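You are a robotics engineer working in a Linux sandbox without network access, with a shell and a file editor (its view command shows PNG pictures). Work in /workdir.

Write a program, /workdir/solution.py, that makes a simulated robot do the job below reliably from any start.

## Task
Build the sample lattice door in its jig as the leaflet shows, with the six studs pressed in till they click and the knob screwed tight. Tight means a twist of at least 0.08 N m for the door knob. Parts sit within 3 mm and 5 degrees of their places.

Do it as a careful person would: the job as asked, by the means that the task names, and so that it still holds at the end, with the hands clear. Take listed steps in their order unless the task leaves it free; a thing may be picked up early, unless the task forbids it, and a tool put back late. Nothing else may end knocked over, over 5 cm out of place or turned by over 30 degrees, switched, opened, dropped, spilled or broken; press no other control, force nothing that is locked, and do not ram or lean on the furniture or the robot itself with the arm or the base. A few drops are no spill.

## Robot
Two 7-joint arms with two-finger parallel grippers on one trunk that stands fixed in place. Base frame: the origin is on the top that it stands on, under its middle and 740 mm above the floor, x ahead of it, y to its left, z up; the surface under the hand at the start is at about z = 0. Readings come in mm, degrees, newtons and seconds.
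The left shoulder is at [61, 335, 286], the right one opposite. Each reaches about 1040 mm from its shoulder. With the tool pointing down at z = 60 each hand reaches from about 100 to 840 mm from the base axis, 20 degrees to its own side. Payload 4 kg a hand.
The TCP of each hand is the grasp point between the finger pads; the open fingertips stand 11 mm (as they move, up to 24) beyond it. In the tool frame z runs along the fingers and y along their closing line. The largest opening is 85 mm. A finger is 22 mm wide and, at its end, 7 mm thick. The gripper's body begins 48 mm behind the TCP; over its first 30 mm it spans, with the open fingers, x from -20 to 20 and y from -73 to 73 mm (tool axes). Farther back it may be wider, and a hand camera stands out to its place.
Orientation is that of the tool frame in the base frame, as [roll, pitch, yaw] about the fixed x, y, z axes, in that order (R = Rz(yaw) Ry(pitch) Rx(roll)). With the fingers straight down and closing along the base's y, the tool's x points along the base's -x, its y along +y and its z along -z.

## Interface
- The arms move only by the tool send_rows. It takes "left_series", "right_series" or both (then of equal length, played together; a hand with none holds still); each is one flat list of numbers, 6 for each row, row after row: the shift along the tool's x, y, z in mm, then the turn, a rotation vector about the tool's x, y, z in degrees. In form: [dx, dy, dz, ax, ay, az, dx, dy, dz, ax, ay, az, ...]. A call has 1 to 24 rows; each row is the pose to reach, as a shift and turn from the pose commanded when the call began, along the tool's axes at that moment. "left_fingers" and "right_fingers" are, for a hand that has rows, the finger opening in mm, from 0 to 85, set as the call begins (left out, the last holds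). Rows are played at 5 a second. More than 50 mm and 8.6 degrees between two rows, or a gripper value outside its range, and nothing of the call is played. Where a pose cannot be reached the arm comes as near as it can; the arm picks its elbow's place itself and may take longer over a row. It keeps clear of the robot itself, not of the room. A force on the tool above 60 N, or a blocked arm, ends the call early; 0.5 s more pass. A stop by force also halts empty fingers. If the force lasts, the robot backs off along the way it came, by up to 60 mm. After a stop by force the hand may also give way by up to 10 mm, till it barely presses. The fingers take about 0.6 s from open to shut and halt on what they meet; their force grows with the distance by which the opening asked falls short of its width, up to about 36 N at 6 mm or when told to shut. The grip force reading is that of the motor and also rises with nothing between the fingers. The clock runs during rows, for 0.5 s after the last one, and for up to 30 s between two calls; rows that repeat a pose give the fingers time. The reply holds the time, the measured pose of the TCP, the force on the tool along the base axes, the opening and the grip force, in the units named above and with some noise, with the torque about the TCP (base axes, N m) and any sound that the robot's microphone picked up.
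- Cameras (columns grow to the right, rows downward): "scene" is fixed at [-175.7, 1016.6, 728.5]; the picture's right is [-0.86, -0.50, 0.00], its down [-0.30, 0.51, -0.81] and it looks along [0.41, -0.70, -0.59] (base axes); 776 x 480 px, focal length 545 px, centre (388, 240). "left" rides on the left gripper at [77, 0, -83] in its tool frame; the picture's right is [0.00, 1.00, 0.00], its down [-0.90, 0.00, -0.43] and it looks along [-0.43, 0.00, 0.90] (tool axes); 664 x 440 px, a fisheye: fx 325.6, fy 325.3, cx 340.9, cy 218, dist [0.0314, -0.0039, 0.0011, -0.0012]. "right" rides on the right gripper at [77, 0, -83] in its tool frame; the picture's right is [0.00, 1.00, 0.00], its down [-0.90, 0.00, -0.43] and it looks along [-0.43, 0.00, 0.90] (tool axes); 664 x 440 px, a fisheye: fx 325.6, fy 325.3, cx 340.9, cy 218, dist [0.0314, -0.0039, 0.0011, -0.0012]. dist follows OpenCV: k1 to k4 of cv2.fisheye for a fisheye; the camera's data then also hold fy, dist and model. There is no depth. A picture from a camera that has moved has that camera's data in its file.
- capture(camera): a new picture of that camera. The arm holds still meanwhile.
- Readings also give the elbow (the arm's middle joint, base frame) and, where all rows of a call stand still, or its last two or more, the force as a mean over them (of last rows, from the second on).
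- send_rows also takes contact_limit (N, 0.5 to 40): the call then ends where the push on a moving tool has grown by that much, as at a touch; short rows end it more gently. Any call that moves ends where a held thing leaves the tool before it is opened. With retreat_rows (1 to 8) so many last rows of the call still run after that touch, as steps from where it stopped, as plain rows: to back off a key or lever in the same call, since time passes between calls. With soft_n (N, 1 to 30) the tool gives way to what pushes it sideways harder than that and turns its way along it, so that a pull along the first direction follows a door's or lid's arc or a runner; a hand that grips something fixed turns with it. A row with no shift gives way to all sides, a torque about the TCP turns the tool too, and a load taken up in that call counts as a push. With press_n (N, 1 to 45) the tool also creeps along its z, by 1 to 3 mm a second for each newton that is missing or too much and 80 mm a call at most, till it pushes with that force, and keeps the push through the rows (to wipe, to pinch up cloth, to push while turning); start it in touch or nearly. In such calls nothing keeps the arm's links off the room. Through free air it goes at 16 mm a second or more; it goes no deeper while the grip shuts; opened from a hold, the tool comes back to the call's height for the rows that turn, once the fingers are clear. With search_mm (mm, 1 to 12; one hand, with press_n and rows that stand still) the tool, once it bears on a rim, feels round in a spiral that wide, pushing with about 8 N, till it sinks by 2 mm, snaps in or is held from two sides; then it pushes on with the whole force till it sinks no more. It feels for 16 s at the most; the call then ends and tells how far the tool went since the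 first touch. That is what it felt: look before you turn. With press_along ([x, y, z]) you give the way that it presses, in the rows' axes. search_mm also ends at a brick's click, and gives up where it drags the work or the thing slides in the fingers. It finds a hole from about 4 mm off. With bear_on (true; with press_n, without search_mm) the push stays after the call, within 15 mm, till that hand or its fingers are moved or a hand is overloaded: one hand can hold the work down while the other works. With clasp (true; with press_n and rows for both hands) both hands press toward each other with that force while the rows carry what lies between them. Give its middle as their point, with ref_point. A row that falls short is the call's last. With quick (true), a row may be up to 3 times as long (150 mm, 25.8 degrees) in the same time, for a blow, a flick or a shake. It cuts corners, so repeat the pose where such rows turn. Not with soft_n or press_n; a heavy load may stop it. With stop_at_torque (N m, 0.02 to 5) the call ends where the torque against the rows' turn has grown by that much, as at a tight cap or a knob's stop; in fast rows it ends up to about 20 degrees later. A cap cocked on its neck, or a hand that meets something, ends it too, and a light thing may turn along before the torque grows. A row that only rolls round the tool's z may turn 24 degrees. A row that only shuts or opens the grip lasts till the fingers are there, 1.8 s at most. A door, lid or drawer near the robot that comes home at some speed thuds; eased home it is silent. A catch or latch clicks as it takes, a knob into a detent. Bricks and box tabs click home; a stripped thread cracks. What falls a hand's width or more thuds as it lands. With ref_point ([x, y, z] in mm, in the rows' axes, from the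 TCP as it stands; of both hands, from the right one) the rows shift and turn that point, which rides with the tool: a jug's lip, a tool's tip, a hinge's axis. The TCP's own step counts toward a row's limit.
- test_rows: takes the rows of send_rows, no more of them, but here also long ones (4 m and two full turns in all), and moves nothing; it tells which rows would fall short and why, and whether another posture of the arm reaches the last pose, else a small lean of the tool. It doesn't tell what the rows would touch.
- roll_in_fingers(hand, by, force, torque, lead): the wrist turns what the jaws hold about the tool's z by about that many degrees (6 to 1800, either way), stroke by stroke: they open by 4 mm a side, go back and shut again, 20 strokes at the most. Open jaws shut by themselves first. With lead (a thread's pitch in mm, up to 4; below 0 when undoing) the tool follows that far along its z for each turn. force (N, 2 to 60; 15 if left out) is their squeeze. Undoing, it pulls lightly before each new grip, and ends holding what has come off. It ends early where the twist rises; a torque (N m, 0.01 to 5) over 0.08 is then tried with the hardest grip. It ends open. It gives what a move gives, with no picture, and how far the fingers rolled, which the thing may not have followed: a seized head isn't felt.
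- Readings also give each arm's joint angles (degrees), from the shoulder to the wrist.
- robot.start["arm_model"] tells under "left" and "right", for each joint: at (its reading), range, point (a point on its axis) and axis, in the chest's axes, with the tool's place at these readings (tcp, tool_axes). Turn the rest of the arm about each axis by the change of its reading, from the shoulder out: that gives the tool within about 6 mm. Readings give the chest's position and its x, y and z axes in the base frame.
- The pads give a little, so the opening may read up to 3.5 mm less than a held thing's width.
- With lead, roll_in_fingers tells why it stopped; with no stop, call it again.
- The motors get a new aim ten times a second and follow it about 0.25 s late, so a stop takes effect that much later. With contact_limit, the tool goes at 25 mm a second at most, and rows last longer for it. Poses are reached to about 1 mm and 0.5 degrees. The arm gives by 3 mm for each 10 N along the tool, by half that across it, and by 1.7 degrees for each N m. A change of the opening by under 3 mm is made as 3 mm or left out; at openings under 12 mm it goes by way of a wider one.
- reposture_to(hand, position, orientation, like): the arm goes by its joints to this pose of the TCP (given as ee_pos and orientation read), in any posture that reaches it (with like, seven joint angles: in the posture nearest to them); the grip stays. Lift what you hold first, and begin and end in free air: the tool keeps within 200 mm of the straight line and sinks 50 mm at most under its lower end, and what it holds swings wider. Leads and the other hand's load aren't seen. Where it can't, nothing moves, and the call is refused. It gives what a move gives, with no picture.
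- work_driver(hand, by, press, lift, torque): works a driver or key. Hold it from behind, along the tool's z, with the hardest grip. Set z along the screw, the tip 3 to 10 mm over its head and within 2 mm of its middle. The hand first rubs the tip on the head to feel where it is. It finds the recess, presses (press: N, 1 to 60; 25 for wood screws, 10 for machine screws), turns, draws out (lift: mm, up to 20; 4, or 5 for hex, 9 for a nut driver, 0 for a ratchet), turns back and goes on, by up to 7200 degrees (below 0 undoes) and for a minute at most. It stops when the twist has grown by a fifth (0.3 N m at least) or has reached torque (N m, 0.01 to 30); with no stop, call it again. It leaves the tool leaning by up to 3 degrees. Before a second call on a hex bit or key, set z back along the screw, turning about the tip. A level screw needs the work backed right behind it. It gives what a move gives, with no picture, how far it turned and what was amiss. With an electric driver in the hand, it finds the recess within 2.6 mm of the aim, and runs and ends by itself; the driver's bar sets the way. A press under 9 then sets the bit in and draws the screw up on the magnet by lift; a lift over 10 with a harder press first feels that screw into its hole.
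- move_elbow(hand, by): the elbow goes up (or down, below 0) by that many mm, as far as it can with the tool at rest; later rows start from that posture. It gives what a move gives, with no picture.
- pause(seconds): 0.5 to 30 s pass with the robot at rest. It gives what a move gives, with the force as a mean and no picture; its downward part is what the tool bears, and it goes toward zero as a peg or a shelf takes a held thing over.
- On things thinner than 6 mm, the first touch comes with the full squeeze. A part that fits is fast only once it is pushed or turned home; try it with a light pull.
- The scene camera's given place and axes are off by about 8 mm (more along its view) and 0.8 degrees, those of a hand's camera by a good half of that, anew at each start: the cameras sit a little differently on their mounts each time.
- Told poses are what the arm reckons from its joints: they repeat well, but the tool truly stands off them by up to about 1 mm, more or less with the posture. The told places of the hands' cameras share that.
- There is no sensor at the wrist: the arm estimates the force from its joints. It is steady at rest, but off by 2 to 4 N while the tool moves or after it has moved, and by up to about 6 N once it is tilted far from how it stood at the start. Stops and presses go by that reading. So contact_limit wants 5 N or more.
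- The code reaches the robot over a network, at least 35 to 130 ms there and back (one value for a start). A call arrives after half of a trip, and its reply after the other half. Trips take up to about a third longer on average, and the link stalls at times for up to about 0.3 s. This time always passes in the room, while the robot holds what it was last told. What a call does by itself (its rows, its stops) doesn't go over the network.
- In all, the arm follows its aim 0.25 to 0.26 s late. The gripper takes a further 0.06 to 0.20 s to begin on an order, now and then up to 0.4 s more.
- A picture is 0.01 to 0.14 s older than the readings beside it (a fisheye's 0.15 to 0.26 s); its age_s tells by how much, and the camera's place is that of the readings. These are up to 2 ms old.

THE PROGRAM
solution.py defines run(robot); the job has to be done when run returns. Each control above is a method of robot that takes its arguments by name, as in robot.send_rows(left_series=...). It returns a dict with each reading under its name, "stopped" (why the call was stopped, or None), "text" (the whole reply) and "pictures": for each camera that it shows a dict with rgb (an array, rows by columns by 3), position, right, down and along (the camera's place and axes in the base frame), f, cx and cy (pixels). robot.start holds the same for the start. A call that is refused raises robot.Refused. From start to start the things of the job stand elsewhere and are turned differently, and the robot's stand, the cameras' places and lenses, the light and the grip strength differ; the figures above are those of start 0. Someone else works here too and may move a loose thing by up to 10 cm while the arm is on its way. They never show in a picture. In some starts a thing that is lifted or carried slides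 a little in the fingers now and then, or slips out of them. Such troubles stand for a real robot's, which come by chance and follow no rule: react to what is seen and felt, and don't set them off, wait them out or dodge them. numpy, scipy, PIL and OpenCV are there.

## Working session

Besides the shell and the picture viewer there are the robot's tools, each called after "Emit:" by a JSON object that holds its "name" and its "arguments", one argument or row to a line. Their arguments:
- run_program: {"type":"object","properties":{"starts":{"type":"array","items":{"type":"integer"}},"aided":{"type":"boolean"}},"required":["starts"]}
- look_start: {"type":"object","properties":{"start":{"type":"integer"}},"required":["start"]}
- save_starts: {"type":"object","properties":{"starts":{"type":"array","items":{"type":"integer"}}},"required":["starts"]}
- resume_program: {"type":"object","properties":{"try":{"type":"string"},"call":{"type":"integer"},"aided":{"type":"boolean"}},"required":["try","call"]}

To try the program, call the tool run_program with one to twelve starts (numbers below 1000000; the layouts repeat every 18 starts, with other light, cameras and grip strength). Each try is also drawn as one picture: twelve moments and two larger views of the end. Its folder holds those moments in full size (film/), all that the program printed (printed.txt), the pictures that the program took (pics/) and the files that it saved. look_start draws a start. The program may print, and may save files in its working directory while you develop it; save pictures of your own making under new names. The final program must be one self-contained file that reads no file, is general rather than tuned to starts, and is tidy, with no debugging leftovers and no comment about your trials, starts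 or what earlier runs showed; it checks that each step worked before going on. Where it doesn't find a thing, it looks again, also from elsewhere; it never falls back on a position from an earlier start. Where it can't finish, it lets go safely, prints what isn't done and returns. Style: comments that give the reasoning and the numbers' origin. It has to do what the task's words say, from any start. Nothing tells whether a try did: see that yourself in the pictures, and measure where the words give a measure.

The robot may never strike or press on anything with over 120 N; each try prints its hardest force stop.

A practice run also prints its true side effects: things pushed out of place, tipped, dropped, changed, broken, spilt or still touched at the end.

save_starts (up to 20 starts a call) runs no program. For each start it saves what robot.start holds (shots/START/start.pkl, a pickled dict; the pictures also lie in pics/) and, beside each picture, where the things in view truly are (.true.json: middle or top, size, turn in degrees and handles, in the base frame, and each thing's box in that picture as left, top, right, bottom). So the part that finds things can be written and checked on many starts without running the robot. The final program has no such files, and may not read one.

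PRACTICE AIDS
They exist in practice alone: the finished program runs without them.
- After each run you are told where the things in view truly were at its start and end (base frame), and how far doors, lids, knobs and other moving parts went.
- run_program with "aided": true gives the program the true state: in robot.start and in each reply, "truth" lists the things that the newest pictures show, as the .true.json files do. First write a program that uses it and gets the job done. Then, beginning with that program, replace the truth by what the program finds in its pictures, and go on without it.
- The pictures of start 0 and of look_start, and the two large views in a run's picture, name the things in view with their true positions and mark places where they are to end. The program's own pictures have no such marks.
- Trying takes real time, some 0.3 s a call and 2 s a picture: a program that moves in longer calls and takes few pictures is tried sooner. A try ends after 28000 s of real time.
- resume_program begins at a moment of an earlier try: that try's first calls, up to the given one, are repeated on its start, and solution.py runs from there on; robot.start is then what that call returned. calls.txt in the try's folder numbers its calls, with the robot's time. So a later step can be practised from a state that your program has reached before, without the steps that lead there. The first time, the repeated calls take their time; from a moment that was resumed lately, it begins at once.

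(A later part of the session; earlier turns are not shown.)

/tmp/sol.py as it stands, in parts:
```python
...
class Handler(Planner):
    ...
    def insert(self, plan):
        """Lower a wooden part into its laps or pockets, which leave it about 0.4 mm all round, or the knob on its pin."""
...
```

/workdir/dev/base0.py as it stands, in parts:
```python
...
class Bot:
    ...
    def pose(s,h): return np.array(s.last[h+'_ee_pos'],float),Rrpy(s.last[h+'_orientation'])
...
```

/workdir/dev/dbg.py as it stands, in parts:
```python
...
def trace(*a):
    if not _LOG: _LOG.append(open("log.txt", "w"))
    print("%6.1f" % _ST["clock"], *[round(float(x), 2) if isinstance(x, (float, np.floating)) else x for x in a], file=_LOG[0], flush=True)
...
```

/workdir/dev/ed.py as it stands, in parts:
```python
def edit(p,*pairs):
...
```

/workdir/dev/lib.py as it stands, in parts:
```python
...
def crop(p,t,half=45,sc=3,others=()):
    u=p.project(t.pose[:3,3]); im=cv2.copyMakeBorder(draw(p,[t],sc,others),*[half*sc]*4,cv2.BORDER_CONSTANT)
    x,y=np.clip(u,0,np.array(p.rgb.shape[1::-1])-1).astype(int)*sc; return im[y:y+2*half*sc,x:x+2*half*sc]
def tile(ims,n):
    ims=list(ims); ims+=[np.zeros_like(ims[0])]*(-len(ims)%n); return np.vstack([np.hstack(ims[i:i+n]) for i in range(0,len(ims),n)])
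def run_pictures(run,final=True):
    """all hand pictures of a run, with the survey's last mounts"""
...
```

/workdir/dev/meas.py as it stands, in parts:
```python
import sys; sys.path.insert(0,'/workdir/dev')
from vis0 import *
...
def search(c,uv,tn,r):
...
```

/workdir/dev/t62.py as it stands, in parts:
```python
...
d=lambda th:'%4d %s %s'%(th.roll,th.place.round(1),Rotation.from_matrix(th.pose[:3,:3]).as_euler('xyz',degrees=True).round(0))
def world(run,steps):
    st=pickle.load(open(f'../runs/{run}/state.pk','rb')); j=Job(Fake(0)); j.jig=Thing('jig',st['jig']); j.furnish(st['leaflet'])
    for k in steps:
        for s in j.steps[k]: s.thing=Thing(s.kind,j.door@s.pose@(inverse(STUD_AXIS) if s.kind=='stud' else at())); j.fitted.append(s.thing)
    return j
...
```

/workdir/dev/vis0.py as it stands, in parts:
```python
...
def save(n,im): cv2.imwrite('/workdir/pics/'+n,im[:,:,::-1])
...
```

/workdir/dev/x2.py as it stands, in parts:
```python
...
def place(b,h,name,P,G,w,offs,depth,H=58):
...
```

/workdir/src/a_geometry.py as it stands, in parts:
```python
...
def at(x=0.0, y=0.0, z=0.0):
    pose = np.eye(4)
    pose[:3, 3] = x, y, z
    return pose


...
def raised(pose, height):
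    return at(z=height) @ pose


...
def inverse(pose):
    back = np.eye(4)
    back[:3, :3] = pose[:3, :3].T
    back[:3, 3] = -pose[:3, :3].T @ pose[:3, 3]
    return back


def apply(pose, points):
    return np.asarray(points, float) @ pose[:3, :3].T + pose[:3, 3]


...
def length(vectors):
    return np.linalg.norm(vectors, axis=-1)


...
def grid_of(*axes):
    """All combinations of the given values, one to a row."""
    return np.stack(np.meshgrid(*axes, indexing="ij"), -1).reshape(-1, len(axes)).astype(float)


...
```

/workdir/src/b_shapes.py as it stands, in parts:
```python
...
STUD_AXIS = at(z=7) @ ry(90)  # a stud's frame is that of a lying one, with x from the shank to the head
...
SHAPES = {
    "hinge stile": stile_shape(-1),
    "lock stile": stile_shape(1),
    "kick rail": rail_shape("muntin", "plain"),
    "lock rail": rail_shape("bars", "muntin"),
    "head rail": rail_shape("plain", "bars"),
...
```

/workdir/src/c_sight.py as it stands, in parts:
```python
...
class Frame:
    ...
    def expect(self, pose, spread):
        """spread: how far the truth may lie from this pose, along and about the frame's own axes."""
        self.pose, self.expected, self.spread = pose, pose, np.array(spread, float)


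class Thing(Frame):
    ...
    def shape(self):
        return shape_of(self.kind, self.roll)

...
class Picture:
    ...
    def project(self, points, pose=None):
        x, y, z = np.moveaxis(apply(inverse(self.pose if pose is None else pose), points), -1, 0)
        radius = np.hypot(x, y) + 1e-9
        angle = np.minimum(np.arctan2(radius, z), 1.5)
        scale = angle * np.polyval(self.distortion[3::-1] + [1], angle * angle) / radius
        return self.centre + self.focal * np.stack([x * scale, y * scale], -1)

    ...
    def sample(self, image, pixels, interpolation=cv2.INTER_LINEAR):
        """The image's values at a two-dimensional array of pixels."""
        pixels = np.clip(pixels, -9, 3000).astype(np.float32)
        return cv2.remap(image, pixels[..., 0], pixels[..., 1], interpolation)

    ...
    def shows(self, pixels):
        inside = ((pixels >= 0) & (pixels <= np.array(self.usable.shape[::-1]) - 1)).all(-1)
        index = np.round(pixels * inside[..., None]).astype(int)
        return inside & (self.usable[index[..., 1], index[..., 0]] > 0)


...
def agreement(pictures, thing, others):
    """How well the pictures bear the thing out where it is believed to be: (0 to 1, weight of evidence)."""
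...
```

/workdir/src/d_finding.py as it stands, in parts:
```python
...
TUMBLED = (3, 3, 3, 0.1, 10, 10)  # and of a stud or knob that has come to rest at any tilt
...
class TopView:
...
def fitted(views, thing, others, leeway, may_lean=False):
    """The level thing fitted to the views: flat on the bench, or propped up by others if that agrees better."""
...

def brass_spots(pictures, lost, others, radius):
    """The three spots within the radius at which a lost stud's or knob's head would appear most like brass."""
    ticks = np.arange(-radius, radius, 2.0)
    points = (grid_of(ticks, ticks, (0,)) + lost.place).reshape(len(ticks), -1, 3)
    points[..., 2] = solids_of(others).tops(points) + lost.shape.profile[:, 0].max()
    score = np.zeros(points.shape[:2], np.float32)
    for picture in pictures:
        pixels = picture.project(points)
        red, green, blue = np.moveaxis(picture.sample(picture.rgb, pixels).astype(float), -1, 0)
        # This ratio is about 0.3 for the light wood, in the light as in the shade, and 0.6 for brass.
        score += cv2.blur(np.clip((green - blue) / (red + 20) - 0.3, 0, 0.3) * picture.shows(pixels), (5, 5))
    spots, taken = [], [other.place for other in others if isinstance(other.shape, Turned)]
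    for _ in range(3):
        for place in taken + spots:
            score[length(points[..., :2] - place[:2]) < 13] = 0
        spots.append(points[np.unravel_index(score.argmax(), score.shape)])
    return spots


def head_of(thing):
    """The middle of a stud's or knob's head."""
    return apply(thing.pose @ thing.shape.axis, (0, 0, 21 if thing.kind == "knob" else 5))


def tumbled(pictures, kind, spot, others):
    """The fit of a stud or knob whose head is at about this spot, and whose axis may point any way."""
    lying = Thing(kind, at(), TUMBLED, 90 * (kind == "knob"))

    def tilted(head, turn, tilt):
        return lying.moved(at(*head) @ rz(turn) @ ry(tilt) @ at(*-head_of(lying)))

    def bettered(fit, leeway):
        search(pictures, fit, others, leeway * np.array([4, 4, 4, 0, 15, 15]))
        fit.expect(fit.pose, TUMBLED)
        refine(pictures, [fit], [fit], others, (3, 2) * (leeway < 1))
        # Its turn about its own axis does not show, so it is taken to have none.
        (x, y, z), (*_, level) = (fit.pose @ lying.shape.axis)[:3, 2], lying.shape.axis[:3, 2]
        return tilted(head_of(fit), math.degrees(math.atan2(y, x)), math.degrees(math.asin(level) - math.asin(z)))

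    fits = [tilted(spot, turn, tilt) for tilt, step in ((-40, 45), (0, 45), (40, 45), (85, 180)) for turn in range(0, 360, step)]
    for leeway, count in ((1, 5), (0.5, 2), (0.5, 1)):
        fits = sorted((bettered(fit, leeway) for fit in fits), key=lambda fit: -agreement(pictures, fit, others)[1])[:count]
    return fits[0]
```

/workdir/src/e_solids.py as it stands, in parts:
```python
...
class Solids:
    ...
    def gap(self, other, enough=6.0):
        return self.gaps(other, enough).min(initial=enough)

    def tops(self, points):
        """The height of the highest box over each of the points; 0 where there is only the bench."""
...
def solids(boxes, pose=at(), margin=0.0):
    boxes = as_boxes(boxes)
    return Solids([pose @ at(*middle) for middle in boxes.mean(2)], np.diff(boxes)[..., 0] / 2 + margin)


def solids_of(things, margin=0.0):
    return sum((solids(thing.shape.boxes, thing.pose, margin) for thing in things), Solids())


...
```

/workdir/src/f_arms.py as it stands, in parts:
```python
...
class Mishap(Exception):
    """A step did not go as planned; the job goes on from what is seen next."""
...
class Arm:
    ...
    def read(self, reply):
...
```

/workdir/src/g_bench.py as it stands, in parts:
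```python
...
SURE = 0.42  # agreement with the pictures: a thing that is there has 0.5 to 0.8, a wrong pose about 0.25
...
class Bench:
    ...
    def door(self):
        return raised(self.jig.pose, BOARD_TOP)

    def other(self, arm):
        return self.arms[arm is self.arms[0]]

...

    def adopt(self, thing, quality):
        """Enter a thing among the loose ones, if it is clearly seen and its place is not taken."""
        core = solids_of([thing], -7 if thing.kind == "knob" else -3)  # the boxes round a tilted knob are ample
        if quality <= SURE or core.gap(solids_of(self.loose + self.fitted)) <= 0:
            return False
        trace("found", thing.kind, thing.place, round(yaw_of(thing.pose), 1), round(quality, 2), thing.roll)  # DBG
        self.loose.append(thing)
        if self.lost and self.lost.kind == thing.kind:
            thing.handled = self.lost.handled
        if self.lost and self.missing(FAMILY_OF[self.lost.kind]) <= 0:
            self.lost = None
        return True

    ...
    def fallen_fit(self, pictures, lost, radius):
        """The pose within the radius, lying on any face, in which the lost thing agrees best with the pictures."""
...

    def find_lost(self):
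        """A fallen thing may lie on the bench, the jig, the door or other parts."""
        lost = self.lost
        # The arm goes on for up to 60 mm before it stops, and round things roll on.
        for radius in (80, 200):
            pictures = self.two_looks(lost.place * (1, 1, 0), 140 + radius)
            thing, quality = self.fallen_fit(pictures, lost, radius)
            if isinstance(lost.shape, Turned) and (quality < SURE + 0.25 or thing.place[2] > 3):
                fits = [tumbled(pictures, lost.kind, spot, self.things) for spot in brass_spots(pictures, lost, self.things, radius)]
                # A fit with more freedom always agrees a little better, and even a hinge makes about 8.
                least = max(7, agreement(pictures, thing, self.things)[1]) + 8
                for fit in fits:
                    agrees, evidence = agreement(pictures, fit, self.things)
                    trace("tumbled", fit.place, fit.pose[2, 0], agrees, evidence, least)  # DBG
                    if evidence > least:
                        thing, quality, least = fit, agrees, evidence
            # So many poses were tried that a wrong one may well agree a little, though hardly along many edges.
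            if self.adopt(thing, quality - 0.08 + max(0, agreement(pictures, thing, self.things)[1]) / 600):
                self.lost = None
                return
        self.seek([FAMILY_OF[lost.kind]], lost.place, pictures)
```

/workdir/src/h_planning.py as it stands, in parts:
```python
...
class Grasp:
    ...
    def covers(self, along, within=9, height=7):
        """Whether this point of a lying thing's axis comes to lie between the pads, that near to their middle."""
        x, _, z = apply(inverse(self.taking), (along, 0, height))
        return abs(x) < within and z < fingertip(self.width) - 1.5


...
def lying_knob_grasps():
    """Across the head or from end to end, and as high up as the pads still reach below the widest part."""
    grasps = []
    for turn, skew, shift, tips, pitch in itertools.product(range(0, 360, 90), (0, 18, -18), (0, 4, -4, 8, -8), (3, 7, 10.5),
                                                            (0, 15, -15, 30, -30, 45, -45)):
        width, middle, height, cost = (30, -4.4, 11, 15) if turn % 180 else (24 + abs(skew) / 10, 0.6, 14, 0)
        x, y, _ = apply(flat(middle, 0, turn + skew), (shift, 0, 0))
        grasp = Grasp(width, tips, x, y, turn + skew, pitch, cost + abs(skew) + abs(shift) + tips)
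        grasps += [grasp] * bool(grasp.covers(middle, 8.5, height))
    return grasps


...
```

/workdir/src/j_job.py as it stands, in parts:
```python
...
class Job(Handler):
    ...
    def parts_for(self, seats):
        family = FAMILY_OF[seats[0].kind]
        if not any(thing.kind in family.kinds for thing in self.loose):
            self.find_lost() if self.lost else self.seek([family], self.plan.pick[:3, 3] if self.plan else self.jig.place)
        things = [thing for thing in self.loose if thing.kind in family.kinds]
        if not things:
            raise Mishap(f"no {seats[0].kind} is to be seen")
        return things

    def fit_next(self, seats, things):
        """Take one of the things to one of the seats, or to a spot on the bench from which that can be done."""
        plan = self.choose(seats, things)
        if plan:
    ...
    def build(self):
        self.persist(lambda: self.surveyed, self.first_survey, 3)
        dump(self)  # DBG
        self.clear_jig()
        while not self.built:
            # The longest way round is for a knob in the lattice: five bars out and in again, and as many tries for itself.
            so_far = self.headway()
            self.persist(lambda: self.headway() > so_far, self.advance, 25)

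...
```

View /workdir/pics/p.png

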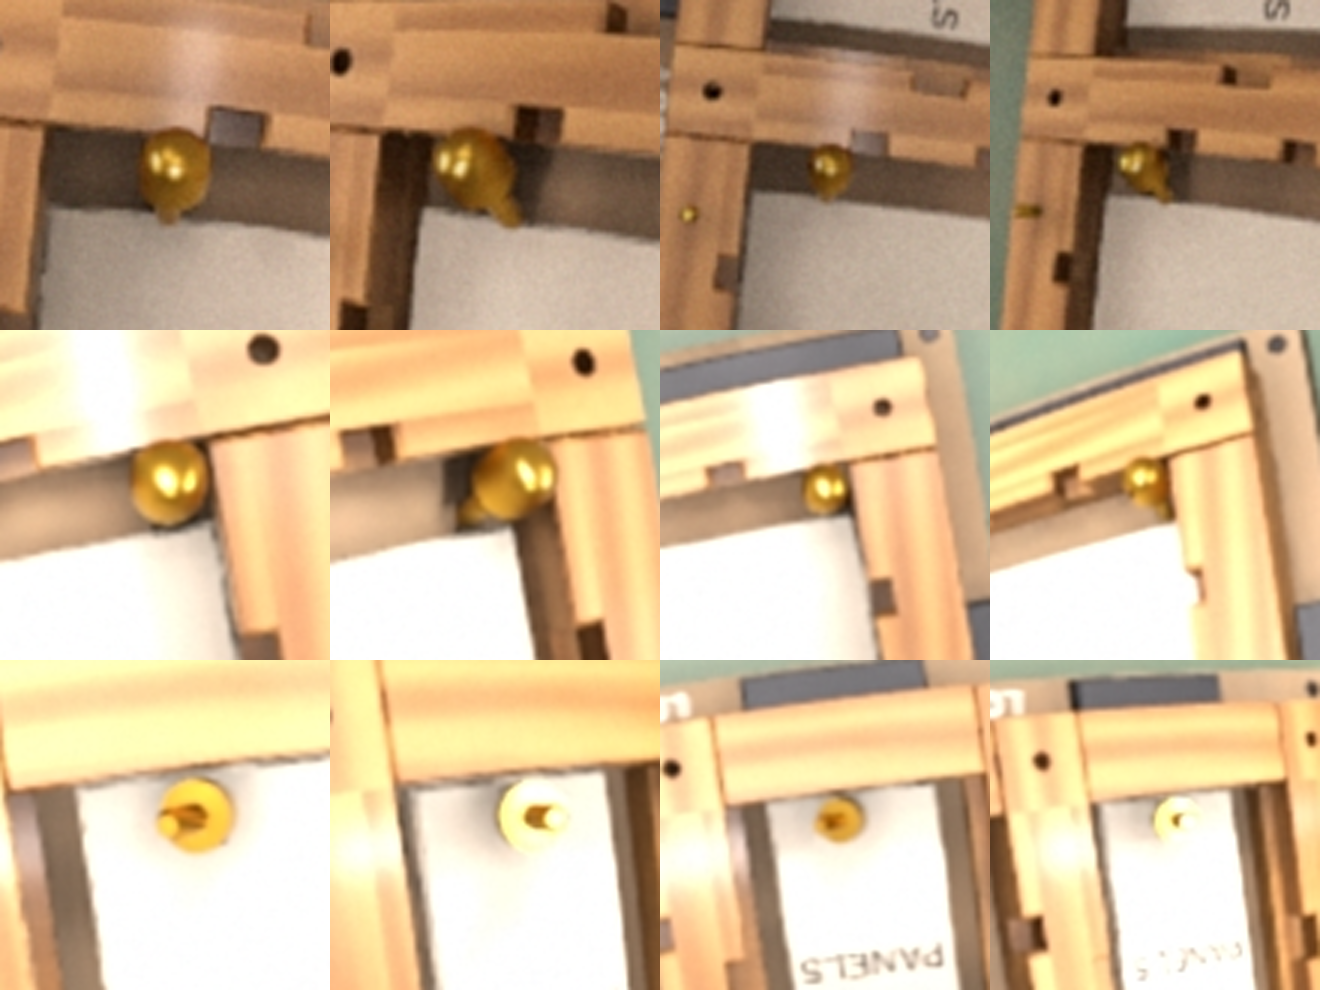

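```bash
cd /workdir; cat > /tmp/e4.py <<'E'
import sys; sys.path.insert(0,'/workdir/dev')
from ed import edit
s=open('src/d_finding.py').read()
s=s[:s.index('def brass_spots(')]+'''def head_of(thing):
    """The middle of a stud's or knob's head."""
    return apply(thing.pose @ thing.shape.axis, (0, 0, 21 if thing.kind == "knob" else 5))


def brass_spots(pictures, lost, others, radius):
    """Up to three spots within the radius at which the pictures show brass, as of a lost stud's or knob's head."""
    ticks = np.arange(-radius, radius, 2.0)
    # A stud that leans on its point has its head 14 mm higher than one that lies.
    points = grid_of(ticks + lost.place[0], ticks + lost.place[1], (0, 5, 10, 14)).reshape(len(ticks), len(ticks), -1, 3)
    points[..., 2] += solids_of(others).tops(points) + lost.shape.profile[:, 0].max()
    score = np.zeros(points.shape[:3], np.float32)
    for picture in pictures:
        pixels = picture.project(points).reshape(len(ticks), -1, 2)
        red, green, blue = np.moveaxis(picture.sample(picture.rgb, pixels).astype(float), -1, 0)
        # This ratio is about 0.3 for the light wood, in the light as in the shade, and 0.6 for brass.
        brass = np.clip((green - blue) / (red + 20) / 0.3 - 1, 0, 1) * picture.shows(pixels)
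        score += cv2.blur(brass.reshape(score.shape), (5, 5))
    spots, known = [], [head_of(other) for other in others if isinstance(other.shape, Turned)]
    for _ in range(3):
        for head in known + spots:
            score[length(points[..., :2] - head[:2]) < 13] = 0
        spots += [points[np.unravel_index(score.argmax(), score.shape)]] * int(score.max() > 0.3)
    return spots


'''+s[s.index('def tumbled('):]
open('src/d_finding.py','w').write(s)
edit('src/d_finding.py',
('''        (x, y, z), (*_, level) = (fit.pose @ lying.shape.axis)[:3, 2], lying.shape.axis[:3, 2]
        return tilted(head_of(fit), math.degrees(math.atan2(y, x)), math.degrees(math.asin(level) - math.asin(z)))

    fits = [tilted(spot, turn, tilt) for tilt, step in ((-40, 45), (0, 45), (40, 45), (85, 180)) for turn in range(0, 360, step)]
''','''        axis = (fit.pose @ lying.shape.axis)[:3, 2]
        rise, level = (math.degrees(math.atan2(z, math.hypot(x, y))) for x, y, z in (axis, lying.shape.axis[:3, 2]))
        return tilted(head_of(fit), math.degrees(math.atan2(axis[1], axis[0])), level - rise)

    fits = [tilted(spot, turn, tilt) for tilt in (-70, -35, 0, 40, 80) for turn in range(0, 360, 90 if abs(tilt) > 60 else 45)]
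'''))
edit('src/g_bench.py',
('''    def adopt(self, thing, quality):
        """Enter a thing among the loose ones, if it is clearly seen and its place is not taken."""
        core = solids_of([thing], -7 if thing.kind == "knob" else -3)  # the boxes round a tilted knob are ample
        if quality <= SURE or core.gap(solids_of(self.loose + self.fitted)) <= 0:
            return False
''','''    def has_room(self, thing):
        if isinstance(thing.shape, Turned):
            return solids([(-3.5, 3.5) * 3], at(*head_of(thing))).gap(solids_of(self.things)) > 0
        return solids_of([thing], -3).gap(solids_of(self.loose + self.fitted)) > 0

    def adopt(self, thing, quality):
        """Enter a thing among the loose ones, if it is clearly seen and its place is not taken."""
        if quality <= SURE or not self.has_room(thing):
            return False
'''),
('''    def find_lost(self):
''','''    def tumbled_fit(self, pictures, level, radius):
        """The best of a level fit of the lost stud or knob and of those at any tilt, with its agreement."""
        def merit(fit):
            # A fit with more freedom always agrees a little better than one that is held to the bench.
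            return agreement(pictures, fit, self.things)[1] + 8 * (fit is level and level.place[2] < 3)

        fits = [tumbled(pictures, level.kind, spot, self.things) for spot in brass_spots(pictures, self.lost, self.things, radius)]
        trace("tumbled", [(*fit.place.round(), round(fit.pose[2, 0], 2), round(merit(fit)), self.has_room(fit)) for fit in fits + [level]])  # DBG
        best = max(filter(self.has_room, [level] + [fit for fit in fits if merit(fit) > 6]), key=merit, default=level)
        if best.place[2] > 3:
            best.expect(best.pose, TUMBLED)
        return best, agreement(pictures, best, self.things)[0]

    def find_lost(self):
'''),
('''                fits = [tumbled(pictures, lost.kind, spot, self.things) for spot in brass_spots(pictures, lost, self.things, radius)]
                # A fit with more freedom always agrees a little better, and even a hinge makes about 8.
                least = max(7, agreement(pictures, thing, self.things)[1]) + 8
                for fit in fits:
                    agrees, evidence = agreement(pictures, fit, self.things)
                    trace("tumbled", fit.place, fit.pose[2, 0], agrees, evidence, least)  # DBG
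                    if evidence > least:
                        thing, quality, least = fit, agrees, evidence
''','''                thing, quality = self.tumbled_fit(pictures, thing, radius)
'''))
edit('src/h_planning.py',('grasp.covers(middle, 8.5, height))','grasp.covers(middle, 8.5, height - 2))'))
edit('src/j_job.py',
('''        if not things:
            raise Mishap(f"no {seats[0].kind} is to be seen")
''','''        if not things:
            if isinstance(SHAPES[seats[0].kind], Turned):
                # The next search is to take in the door, where a small thing may have fallen unseen.
                self.lost = Thing(seats[0].kind, self.door)
                self.lost.handled = True
            raise Mishap(f"no {seats[0].kind} is to be seen")
'''),
('''            # The longest way round is for a knob in the lattice: five bars out and in again, and as many tries for itself.
''','''            # The longest way round, for a knob in the lattice, takes five bars out and in again; any of these may slip.
'''),('self.advance, 25)','self.advance, 40)'))
E
python3 /tmp/e4.py; cat > dev/t64.py <<'E'
# all first looks after drops of studs/knobs in a run, refitted offline
from t62 import *
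import re
L=[]; sol.trace=lambda *a:L.append(a)
ims=[]
for run in sys.argv[2:]:
    log=open(f'../runs/{run}/log.txt').read().split('\n'); P=run_pictures(run); n=0
    for i,l in enumerate(log):
        m=re.search(r'DROPPED (stud|knob) \[(.*)\]',l)
        if not m: continue
        kind=m[1]; xyz=np.array(m[2].split(),float); ns=[int(x.split()[2]) for x in log[i:i+30] if ' picture ' in x][:2]
        j=world(run,(0,1) if kind=='stud' else (0,1,5,6)); pics=[P[n-1]() for n in ns]
        for s in j.steps[2] if kind=='stud' else ():
            t=Thing('stud',raised(j.door@s.pose,2)@inverse(STUD_AXIS))
            if agreement(pics,t,j.things)[0]>0.33: j.fitted.append(t)
        j.lost=Thing(kind,at(*xyz)); j.lost.handled=True; t=time.time()
        th,q=j.fallen_fit(pics,j.lost,80); t1=time.time(); L.clear(); f,q2=j.tumbled_fit(pics,th,80); ev=agreement(pics,f,j.things)[1]
        print(run,ns,kind,'%.0f+%.0f s'%(t1-t,time.time()-t1),'level',d(th),round(q,2),'->',d(f),round(q2,2),round(ev),'OK' if q2-.08+ev/600>SURE and j.has_room(f) else 'REJECT',flush=True)
        ims+=[crop(p,f,30,3,j.things) for p in pics]
save(sys.argv[1],tile(ims,10))
E
cd dev; python3 -c "import lib"; (timeout 570 python3 t64.py p.png 023_start9 023_start15 023_start1 >/tmp/o1 2>&1 & timeout 570 python3 t64.py q.png 023_start3 023_start12 023_start16 023_start0 023_start8 023_start11 >/tmp/o2 2>&1; wait); cat /tmp/o1 /tmp/o2
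```

```text
023_start9 [43, 44] stud 11+17 s level    0 [254.7 280.4  17. ] [-0.  0. 72.] 0.7 ->    0 [254.6 280.3  17. ] [-0.  1. 72.] 0.7 40 OK
023_start9 [53, 54] stud 14+6 s level    0 [287.8  40.   13.8] [ -22.    6. -164.] 0.68 ->    0 [287.8  40.   13.8] [ -22.    6. -164.] 0.68 40 OK
023_start9 [64, 65] stud 14+17 s level    0 [323.3 297.1  21.7] [  -1.   22. -135.] 0.54 ->    0 [318.5 292.2  18. ] [   0.  -33. -127.] 0.72 38 OK
023_start9 [78, 79] stud 5+6 s level    0 [317.7 477.3   0. ] [-0.  0. 62.] 0.73 ->    0 [317.7 477.3   0. ] [-0.  0. 62.] 0.73 42 OK
023_start9 [87, 88] stud 14+9 s level    0 [238.5 192.2  71.2] [0. 0. 0.] 0.0 ->    0 [243.  198.4  27.4] [ -0. -58.  97.] 0.58 23 OK
023_start15 [40, 41] stud 12+17 s level    0 [357.1 397.3  16.7] [-0. -0. 87.] 0.73 ->    0 [357.2 397.6  17. ] [ 0. -2. 86.] 0.73 46 OK
023_start15 [50, 51] stud 13+15 s level    0 [356.8 396.9  16.9] [-0.  0. 86.] 0.71 ->    0 [359.5 430.3  17.2] [  0. -37. -97.] 0.73 52 OK
023_start15 [61, 62] stud 13+4 s level    0 [280.4 287.2  71.2] [0. 0. 0.] 0.0 ->    0 [274.6 277.8  26.7] [   0.  -77. -102.] 0.52 13 OK
023_start15 [74, 75] stud 13+6 s level    0 [273.5 488.5  71.2] [0. 0. 0.] 0.0 ->    0 [278.1 512.7  17.3] [  0. -56. -65.] 0.53 10 OK
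023_start1 [43, 44] stud 13+15 s level    0 [358.7 446.4  18. ] [  0.   5. -91.] 0.72 ->    0 [358.7 446.2  18. ] [  0.   2. -91.] 0.72 44 OK
023_start1 [54, 55] stud 14+16 s level    0 [363.7 394.2  15.3] [22.  1.  0.] 0.48 ->    0 [367.3 391.7  16.2] [  0. -30.   3.] 0.71 42 OK
023_start1 [64, 65] stud 12+14 s level    0 [368.3 215.2  17.8] [-0.  0. 88.] 0.73 ->    0 [368.3 215.2  17.8] [-0.  0. 88.] 0.73 48 OK
023_start1 [76, 77] stud 13+16 s level    0 [309.4 446.5  17.8] [ -0.   1. 139.] 0.65 ->    0 [367.3 391.3  17.8] [ -0. -33.   4.] 0.73 43 OK
023_start1 [90, 91] stud 12+15 s level    0 [345.5 395.7  14.5] [ -0.  -0. -93.] 0.55 ->    0 [345.7 394.1  17.9] [  0. -17. -91.] 0.68 40 OK
023_start1 [122, 123] stud 14+16 s level    0 [297.3 448.2  19.5] [ -0.   5. -51.] 0.51 ->    0 [301.1 443.5  18.6] [ -0. -36. -52.] 0.74 44 OK
023_start3 [60, 61] knob 141+23 s level   90 [ 316.9 -200.6   27. ] [  0. -22. 177.] 0.44 ->   90 [ 325.4 -200.9   18.6] [  0.  23. 179.] 0.61 37 OK
023_start12 [71, 72] knob 102+24 s level   90 [324.3 139.2  21.3] [  0.  22. 178.] 0.62 ->   90 [326.  139.1  21.2] [  0.  30. 178.] 0.66 46 OK
023_start12 [120, 121] knob 129+23 s level   90 [317.1 106.5  -0. ] [-0.  0. -5.] 0.54 ->   90 [322.2  97.   17.5] [  -0.   10. -162.] 0.67 49 OK
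023_start16 [66, 67] knob 32+15 s level   90 [336.3  39.3  24.3] [-22. -22.  53.] 0.66 ->   90 [331.7  43.9  22.9] [  0. -25.  64.] 0.68 52 OK
023_start0 [79, 80] knob 31+21 s level   90 [281.2  40.3  14.1] [ -0.   1. -85.] 0.62 ->   90 [281.1  46.8  18.7] [  0.  27. -88.] 0.67 56 OK
```

```bash
cd /workdir && ls src dev && wc -l src/*.py && cat dev/dry.sh && cat dev/build.py
```

```text
dev:
all.pk
base0.py
base1.py
build.py
dbg.py
dry.sh
ed.py
ex1.py
ex2.py
ex3.py
ex4.py
ex5.py
fake.py
jig.pk
jig2.pk
kin0.py
lg.sh
lib.py
m1.py
m2.py
m3.py
meas.py
mon.sh
mv.sh
plot.py
r_survey.py
r_x5.py
r_x6.py
s_drop.py
s_knob.py
s_pit.py
s_roll.py
st.py
t1.py
t10.py
t11.py
t11b.py
t12.py
t13.py
t14.py
t15.py
t16.py
t17.py
t18.py
t19.py
t2.py
t20.py
t21.py
t22.py
t23.py
t24.py
t25.py
t26.py
t27.py
t28.py
t29.py
t3.py
t30.py
t31.py
t32.py
t33.py
t34.py
t4.py
t40.py
t41.py
t42.py
t43.py
t44.py
t45.py
t46.py
t47.py
t5.py
t50.py
t51.py
t52.py
t53.py
t54.py
t55.py
t56.py
t57.py
t58.py
t59.py
t6.py
t60.py
t61.py
t62.py
t63.py
t64.py
t7.py
t8.py
t9.py
vis0.py
x1.py
x2.py
x3.py
x4.py
xb.py

src:
a_geometry.py
b_shapes.py
c_sight.py
d_finding.py
e_solids.py
f_arms.py
g_bench.py
h_planning.py
i_job.py
j_job.py
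    94 src/a_geometry.py
   236 src/b_shapes.py
   294 src/c_sight.py
   297 src/d_finding.py
    96 src/e_solids.py
   253 src/f_arms.py
   329 src/g_bench.py
   310 src/h_planning.py
   430 src/i_job.py
   283 src/j_job.py
  2622 total
#!/bin/bash
# dry.sh starts... : two at a time, 150 s each at most
cd /workdir/dev; python3 -c "import lib"; printf '%s\n' "$@" | xargs -P2 -I{} sh -c 'timeout 280 python3 t11.py {} 2>&1 | tail -1 | grep . || echo {} TIMEOUT'
import glob,sys,re
src=''.join(open(f).read() for f in sorted(glob.glob('/workdir/src/[a-z]_*.py')))
if sys.argv[1:]==['final']: src=''.join(l for l in src.splitlines(True) if '# DBG' not in l)
else: src+=open('/workdir/dev/dbg.py').read()+''.join(open('/workdir/dev/'+f).read() for f in sys.argv[1:])
open('/workdir/solution.py','w').write(src); compile(src,'solution.py','exec'); print(len(src.splitlines()),'lines')
```

```bash
cd /workdir && bash dev/dry.sh 0 5; python3 dev/build.py final; grep -n "DBG\|trace\|maybe_drop\|truth\|open(" solution.py | head
```

```text
0 1018 s 126 cpu 25 rep st*:l11/0 st*:r-2/0 lo:r0/0 Pr0 Pr0 hi:l0/0 Pl0 Pl0 he:l0/10 Pl0 Pl0 lo:l-20/0 Pl0 Pl0 ki:r38/0 Pr0 Pr0 st:l5/18 st:l5/18 st:l5/18 st:l5/18 st:r5/18 st*:l9/40 st:r5/18 Pr0 Pr0 Pr0 Pr0 Pr0 Pr0 mu:l0/20 Pl0 Pl0 pa:l0/0 Pl0 Pl0 pa:r0/45 Pr0 Pr0 lo:r0/0 Pr0 Pr0 lo:r0/0 Pr0 Pr0 sh:r0/0 Pr0 Pr0 sh:r0/10 Pr0 Pr0 sh:l41/20 Pl0 Pl0 kn:l0/0 Kr0 Pr0
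5 892 s 186 cpu 6 rep st*:l12/2 st*:l0/0 hi:l0/0 Pl0 Pl0 lo:l0/0 Pl6 Pl0 ki:l0/0 Pl0 Pl0 lo:l0/0 Pl0 Pl0 he:l0/10 Pl6 Pl12 st:l5/18 st:l2/30 st*:l3/20 st:l5/18 st*:l3/20 st:l5/18 st*:l4/0 st:l5/18 st*:l3/20 st:l5/18 Pl0 Pl0 Pl0 Pl0 Pl0 Pl20 mu:l0/10 Pl0 Pl0 pa:l0/10 Pl0 Pl0 pa:l0/32 Pl0 Pl0 lo:l0/20 Pl0 Pl6 lo:l0/32 Pl0 Pl6 sh:l0/20 Pl0 Pl0 sh:l-41/32 Pl0 Pl0 sh*:r-40/10 sh:l0/20 Pl0 Pl6 kn:l0/0 Kl0 Pl0
2592 lines
346:        """spread: how far the truth may lie from this pose, along and about the frame's own axes."""
```

```bash
cd /workdir && cat src/j_job.py
```

```text
# ---------------------------------------------------------------------------
# The job
# ---------------------------------------------------------------------------

class Job(Handler):
    def __init__(self, robot):
        super().__init__(robot)
        self.steps = leaflet_steps()
        self.due = []  # the seats of the step under way
        self.plan = None  # the plan under way
        self.mishap = None  # what went wrong last, till the hands have recovered from it
        self.doubt = False  # whether a mishap may have put a fitted part out of its seat
        self.built = False

    def goals_for(self, seat, thing):
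        """The poses in which the fingers may let go of the thing."""
        hanging = at(z=STUD_HANGS * (seat.kind == "stud")) @ inverse(thing.shape.axis) if isinstance(thing.shape, Turned) else at()
        return [self.door @ seat.pose @ rz(turn) @ hanging for turn in seat.turns]

    def direct_options(self, seat, thing):
        return self.options(thing, self.goals_for(seat, thing), grasps_for(thing.kind, thing.roll, True))

    def choose(self, seats, things):
        """The easiest plan that brings one of the things to one of the seats, or else nearer to that; or None."""
        self.ways, choices = {}, []
        for thing in things:
            # The seat of its own kind, or else of a kind that it may turn out to be on a closer look.
            seat = min(seats, key=lambda seat: seat.kind != thing.kind)
            thing.kind = seat.kind
            if thing.overturned:
                plan = self.first_passable(self.options(thing, [thing.pose], grasps_for(thing.kind, thing.roll, False)))
                if plan:
                    return plan
            else:
                choices.append((self.direct_options(seat, thing) if seat in self.due else [], thing, seat))
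        # A thing that lies on top of others goes first, for it may be in the way.
        for group in ([choice for choice in choices if (choice[1].place[2] < 3) == low] for low in (False, True)):
            for options, _, seat in sorted(group, key=lambda choice: choice[0][0][0] if choice[0] else math.inf):
                plan = self.first_passable(options)
                if plan:
                    plan.seat = seat
                    return plan
            for _, thing, seat in group:
                plan = self.plan_by_way_of_bench(thing, self.goals_for(seat, thing))
                if plan:
                    return plan
        return None

    def make_room(self, things):
        """No arm can take any of these: make sure that this is so by a fresh look, and drag one out."""
        thing = things[0]
        self.loose.remove(thing)
        self.loose.append(thing)
        picture = self.look(thing.place, 190)
        if picture and not self.inspect(thing, picture, [thing.kind]):
            return
        takers = self.takers(thing)
        tried = all(self.setbacks[self.arms[0], grasp] for grasp in takers[:1])
        if tried and isinstance(thing.shape, Turned):
            bars = [(bar.kind == "long bar", solids_of([bar]).gap(solids_of([thing]), 200), bar) for bar in self.things
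                    if "bar" in bar.kind and bar.place[2] > BOARD_TOP]
            # No finger fits beside a knob in the lattice.  The short bars lie on the long ones, so they go first.
            caged = any(gap < 20 for _, gap, _ in bars)
            return self.lift_out(min(bars, key=lambda entry: entry[:2])[2]) if caged else self.roll_out(thing)
        shift = self.way_out(thing) if tried else None
        if shift is None:
            # The next try is to weigh other grasps.
            self.setbacks.update(itertools.product(self.arms, takers))
            raise Mishap(f"no arm can take a {thing.kind} to its place")
        self.drag(thing, shift, self.top_of(thing, 25 * ("stile" in thing.kind)))

    def lift_out(self, bar):
        plan = self.first_passable(self.options(bar, [bar.pose], grasps_for(bar.kind, 0, True)))
        if not plan:
            raise Mishap(f"no arm can lift a {bar.kind} out")
        self.plan = plan
        self.go(plan.arm, plan.approach, plan.wide)
        for seat in itertools.chain(*self.steps):
            if seat.thing is bar:
                self.fitted.remove(bar)
                self.loose.append(bar)
                seat.thing = None
        self.pick(plan)
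        self.put_aside(plan)

    def parts_for(self, seats):
        family = FAMILY_OF[seats[0].kind]
        if not any(thing.kind in family.kinds for thing in self.loose):
            self.find_lost() if self.lost else self.seek([family], self.plan.pick[:3, 3] if self.plan else self.jig.place)
        things = [thing for thing in self.loose if thing.kind in family.kinds]
        if not things:
            if isinstance(SHAPES[seats[0].kind], Turned):
                # The next search is to take in the door, where a small thing may have fallen unseen.
                self.lost = Thing(seats[0].kind, self.door)
                self.lost.handled = True
            raise Mishap(f"no {seats[0].kind} is to be seen")
        return things

    def fit_next(self, seats, things):
        """Take one of the things to one of the seats, or to a spot on the bench from which that can be done."""
        plan = self.choose(seats, things)
        if plan:
            self.plan, things = plan, [plan.thing]
            trace("PLAN", plan.thing.kind, plan.arm.name, "seat" if plan.seat else "ROLLED" if plan.thing.overturned else "detour", plan.thing.place, plan.grasp.pose[:3, 3], plan.grasp.cost)  # DBG
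            self.go(plan.arm, plan.approach, plan.wide)
            if not self.inspect(plan.thing, plan.arm.picture(), sorted({seat.kind for seat in seats})):
                return
            plan = self.choose(seats, things)
        if not plan:
            return self.make_room(things)
        self.plan = plan
        self.go(plan.arm, plan.approach, plan.wide)
        self.pick(plan)
        if plan.thing.overturned:
            seat = next(seat for seat in seats if seat.kind == plan.thing.kind)
            return self.set_upright(self.goals_for(seat, Thing(seat.kind, plan.thing.pose)))
        if not plan.seat:
            return self.lay_down(plan)
        self.carry_over(plan)
        self.insert_stud(plan) if plan.seat.kind == "stud" else self.insert(plan)
        if not self.confirm(plan):
            self.find_lost()
            raise Mishap(f"the {plan.seat.kind} does not sit in its place")

    def confirm(self, plan):
        """Enter the plan's thing as fitted if it is felt or seen in its seat."""
        seat = plan.seat
        pose = {"stud": raised(plan.goal, -STUD_HANGS), "knob": raised(self.door @ seat.pose, THREAD)}.get(seat.kind, plan.goal)
        thing = Thing(seat.kind, pose)
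        thing.handled = True
        if isinstance(thing.shape, Blocks):
            sits = self.press_home(thing)
        else:
            # A stud or knob that stands there at all is in its hole or on its pin.
            picture = plan.arm.picture()
            self.align(picture, thing)
            sits = self.misfit(thing, [picture]) < 6
        if sits:
            seat.thing, self.lost = thing, None
            self.fitted.append(thing)
        return sits

    def unseat(self, seat):
        self.fitted.remove(seat.thing)
        self.lost, seat.thing = seat.thing, None

    def recover(self):
        """After a mishap: raise the hands clear, find what has fallen, and lay down what is still held."""
        plan, fallen = self.held, self.held and not self.holding()
        if fallen:
            plan.thing.pose = plan.arm.lately @ plan.in_hand
            self.held, self.lost = None, plan.thing
            trace("DROPPED", plan.thing.kind, plan.thing.place)  # DBG
            plan.arm.set_fingers(plan.opening)
        self.doubt |= bool(plan) and solids_of([plan.thing.moved(plan.arm.pose @ plan.in_hand)]).gap(solids_of(self.fitted), 60) < 60
        for arm in self.arms:
            lowest = hand_solids(arm.opening).along(arm.pose)
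            lowest = (lowest.poses[:, 2, 3] - lowest.extents[:, 2]).min()
            if lowest < CARRY + 20:
                arm.move(raised(arm.aim, CARRY + 22 - lowest), 10)
        if fallen:
            over_seat = plan.seat and length(plan.thing.place[:2] - plan.goal[:2, 3]) < 8
            if over_seat:
                plan.arm.set_fingers(plan.wide)
            if not (over_seat and self.confirm(plan)):
                self.find_lost()
        elif plan:
            self.put_aside(plan)

    def persist(self, done, action, tries):
        """Go on with the action till the step is done, and recover from whatever goes wrong on the way."""
        for _ in range(tries):
            try:
                if self.mishap:
                    self.recover()
                self.mishap = None
                if not done():
                    action()
                if done():
                    return
            except Exception as error:  # a refused call or a failed fit is no more a reason to give up than a slip
                print("Trying again:", error)
                trace("MISHAP", error if isinstance(error, Mishap) else traceback.format_exc())  # DBG
                self.mishap = error
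                if self.plan and "left the tool" not in str(error):
                    self.setbacks[self.plan.arm, self.plan.grasp] += 1
        raise Mishap(self.mishap or "no headway is made")

    def fasten(self, seat):
        """Press a stud in or screw the knob on.  If that fails, see whether it is still there."""
        try:
            self.press_stud(seat) if seat.kind == "stud" else self.tighten(seat)
        except Mishap:
            self.recover()
            thing, seat.failures = seat.thing, seat.failures + 1
            pictures = self.two_looks(thing.place, 190)
            # The head of a toppled stud may lie just where it should stand, so the two have to be weighed.
            fallen, quality = self.fallen_fit(pictures, thing, 25)
            standing = self.misfit(thing, pictures) < 9
            evidence = [agreement(pictures, pose, self.things[:1])[1] for pose in (thing, fallen)]
            trace("standing", standing, evidence, quality, fallen.place)  # DBG
            if pictures and (not standing or seat.kind == "stud" and evidence[1] > evidence[0] + 10):
                self.unseat(seat)
            elif seat.failures == 3:
                print(f"In doubt: a {seat.kind} stands in its place, but gave no sign of being fast")
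                seat.fast = True
            raise

    def headway(self):
        return self.built + sum(1 + seat.fast for seat in itertools.chain(*self.steps) if seat.thing)

    def advance(self):
        """Go on with the leaflet's first step that is not complete."""
        self.due = next((seats for seats in self.steps if not all(seat.thing and seat.fast for seat in seats)), [])
        empty = [seat for seat in self.due if not seat.thing]
        fallen_in = [thing for thing in self.loose if thing.kind == "knob" and thing.handled and thing.place[2] > 6]
        if fallen_in:
            self.fit_next(self.steps[-1], fallen_in)
        elif (self.doubt and not self.lost) or not self.due:
            self.doubt = False
            self.built = self.check_door() and not self.due
        elif empty:
            self.fit_next(empty, self.parts_for(empty))
        else:
            self.fasten(next(seat for seat in self.due if not seat.fast))

    def clear_jig(self):
        """Studs that lie awkwardly beside the jig are moved first, while the frame is not yet in the hand's way."""
        seats = [seat for seat in itertools.chain(*self.steps) if seat.kind == "stud"]

        def awkward():
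            return [thing for thing in self.loose if thing.kind == "stud"
                    and solids_of([thing]).gap(solids_of([self.jig]), 20) < 20 and not self.direct_options(seats[0], thing)]

        with contextlib.suppress(Mishap):
            self.persist(lambda: not awkward(), lambda: self.fit_next(seats, awkward()), len(awkward()) + 2)

    def check_door(self):
        """Look at the wooden parts from two sides, feel each that leaves a doubt, and give up one that is out of its seat."""
        pictures = self.two_looks(self.door[:3, 3], 260)
        for picture in pictures:
            self.align(picture)
        # A stile under a rail, or a rail with a stud through it, can't have moved.
        held_down = sum(any(seat.thing for seat in seats) for seats in self.steps[1:3])
        for seat in reversed(list(itertools.chain(*self.steps[held_down:]))):
            thing = seat.thing
            if thing and isinstance(thing.shape, Blocks) and self.misfit(thing, pictures) > 3.5 and not self.press_home(thing):
                self.unseat(seat)
                self.find_lost()
                return False
        return True

    def build(self):
        self.persist(lambda: self.surveyed, self.first_survey, 3)
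        dump(self)  # DBG
        self.clear_jig()
        while not self.built:
            # The longest way round, for a knob in the lattice, takes five bars out and in again; any of these may slip.
            so_far = self.headway()
            self.persist(lambda: self.headway() > so_far, self.advance, 40)

    def stand_down(self):
        """Leave nothing in the fingers, and the hands clear of the bench."""
        def park():
            for arm in self.arms * bool(self.jig):
                self.park(arm)

        self.recover()
        self.persist(lambda: not self.jig or all(arm.parked for arm in self.arms), park, 3)


def run(robot):
    job = Job(robot)
    for part in (job.build, job.stand_down):
        try:
            part()
        except (Mishap, robot.Refused) as mishap:
            print("Stopped:", mishap)
    undone = [seat.kind + (" (not fast)" if seat.thing else "")
              for seat in itertools.chain(*job.steps) if not (seat.thing and seat.fast)]
    print("Not done: " + ", ".join(undone) if undone else "The door is built.")
```

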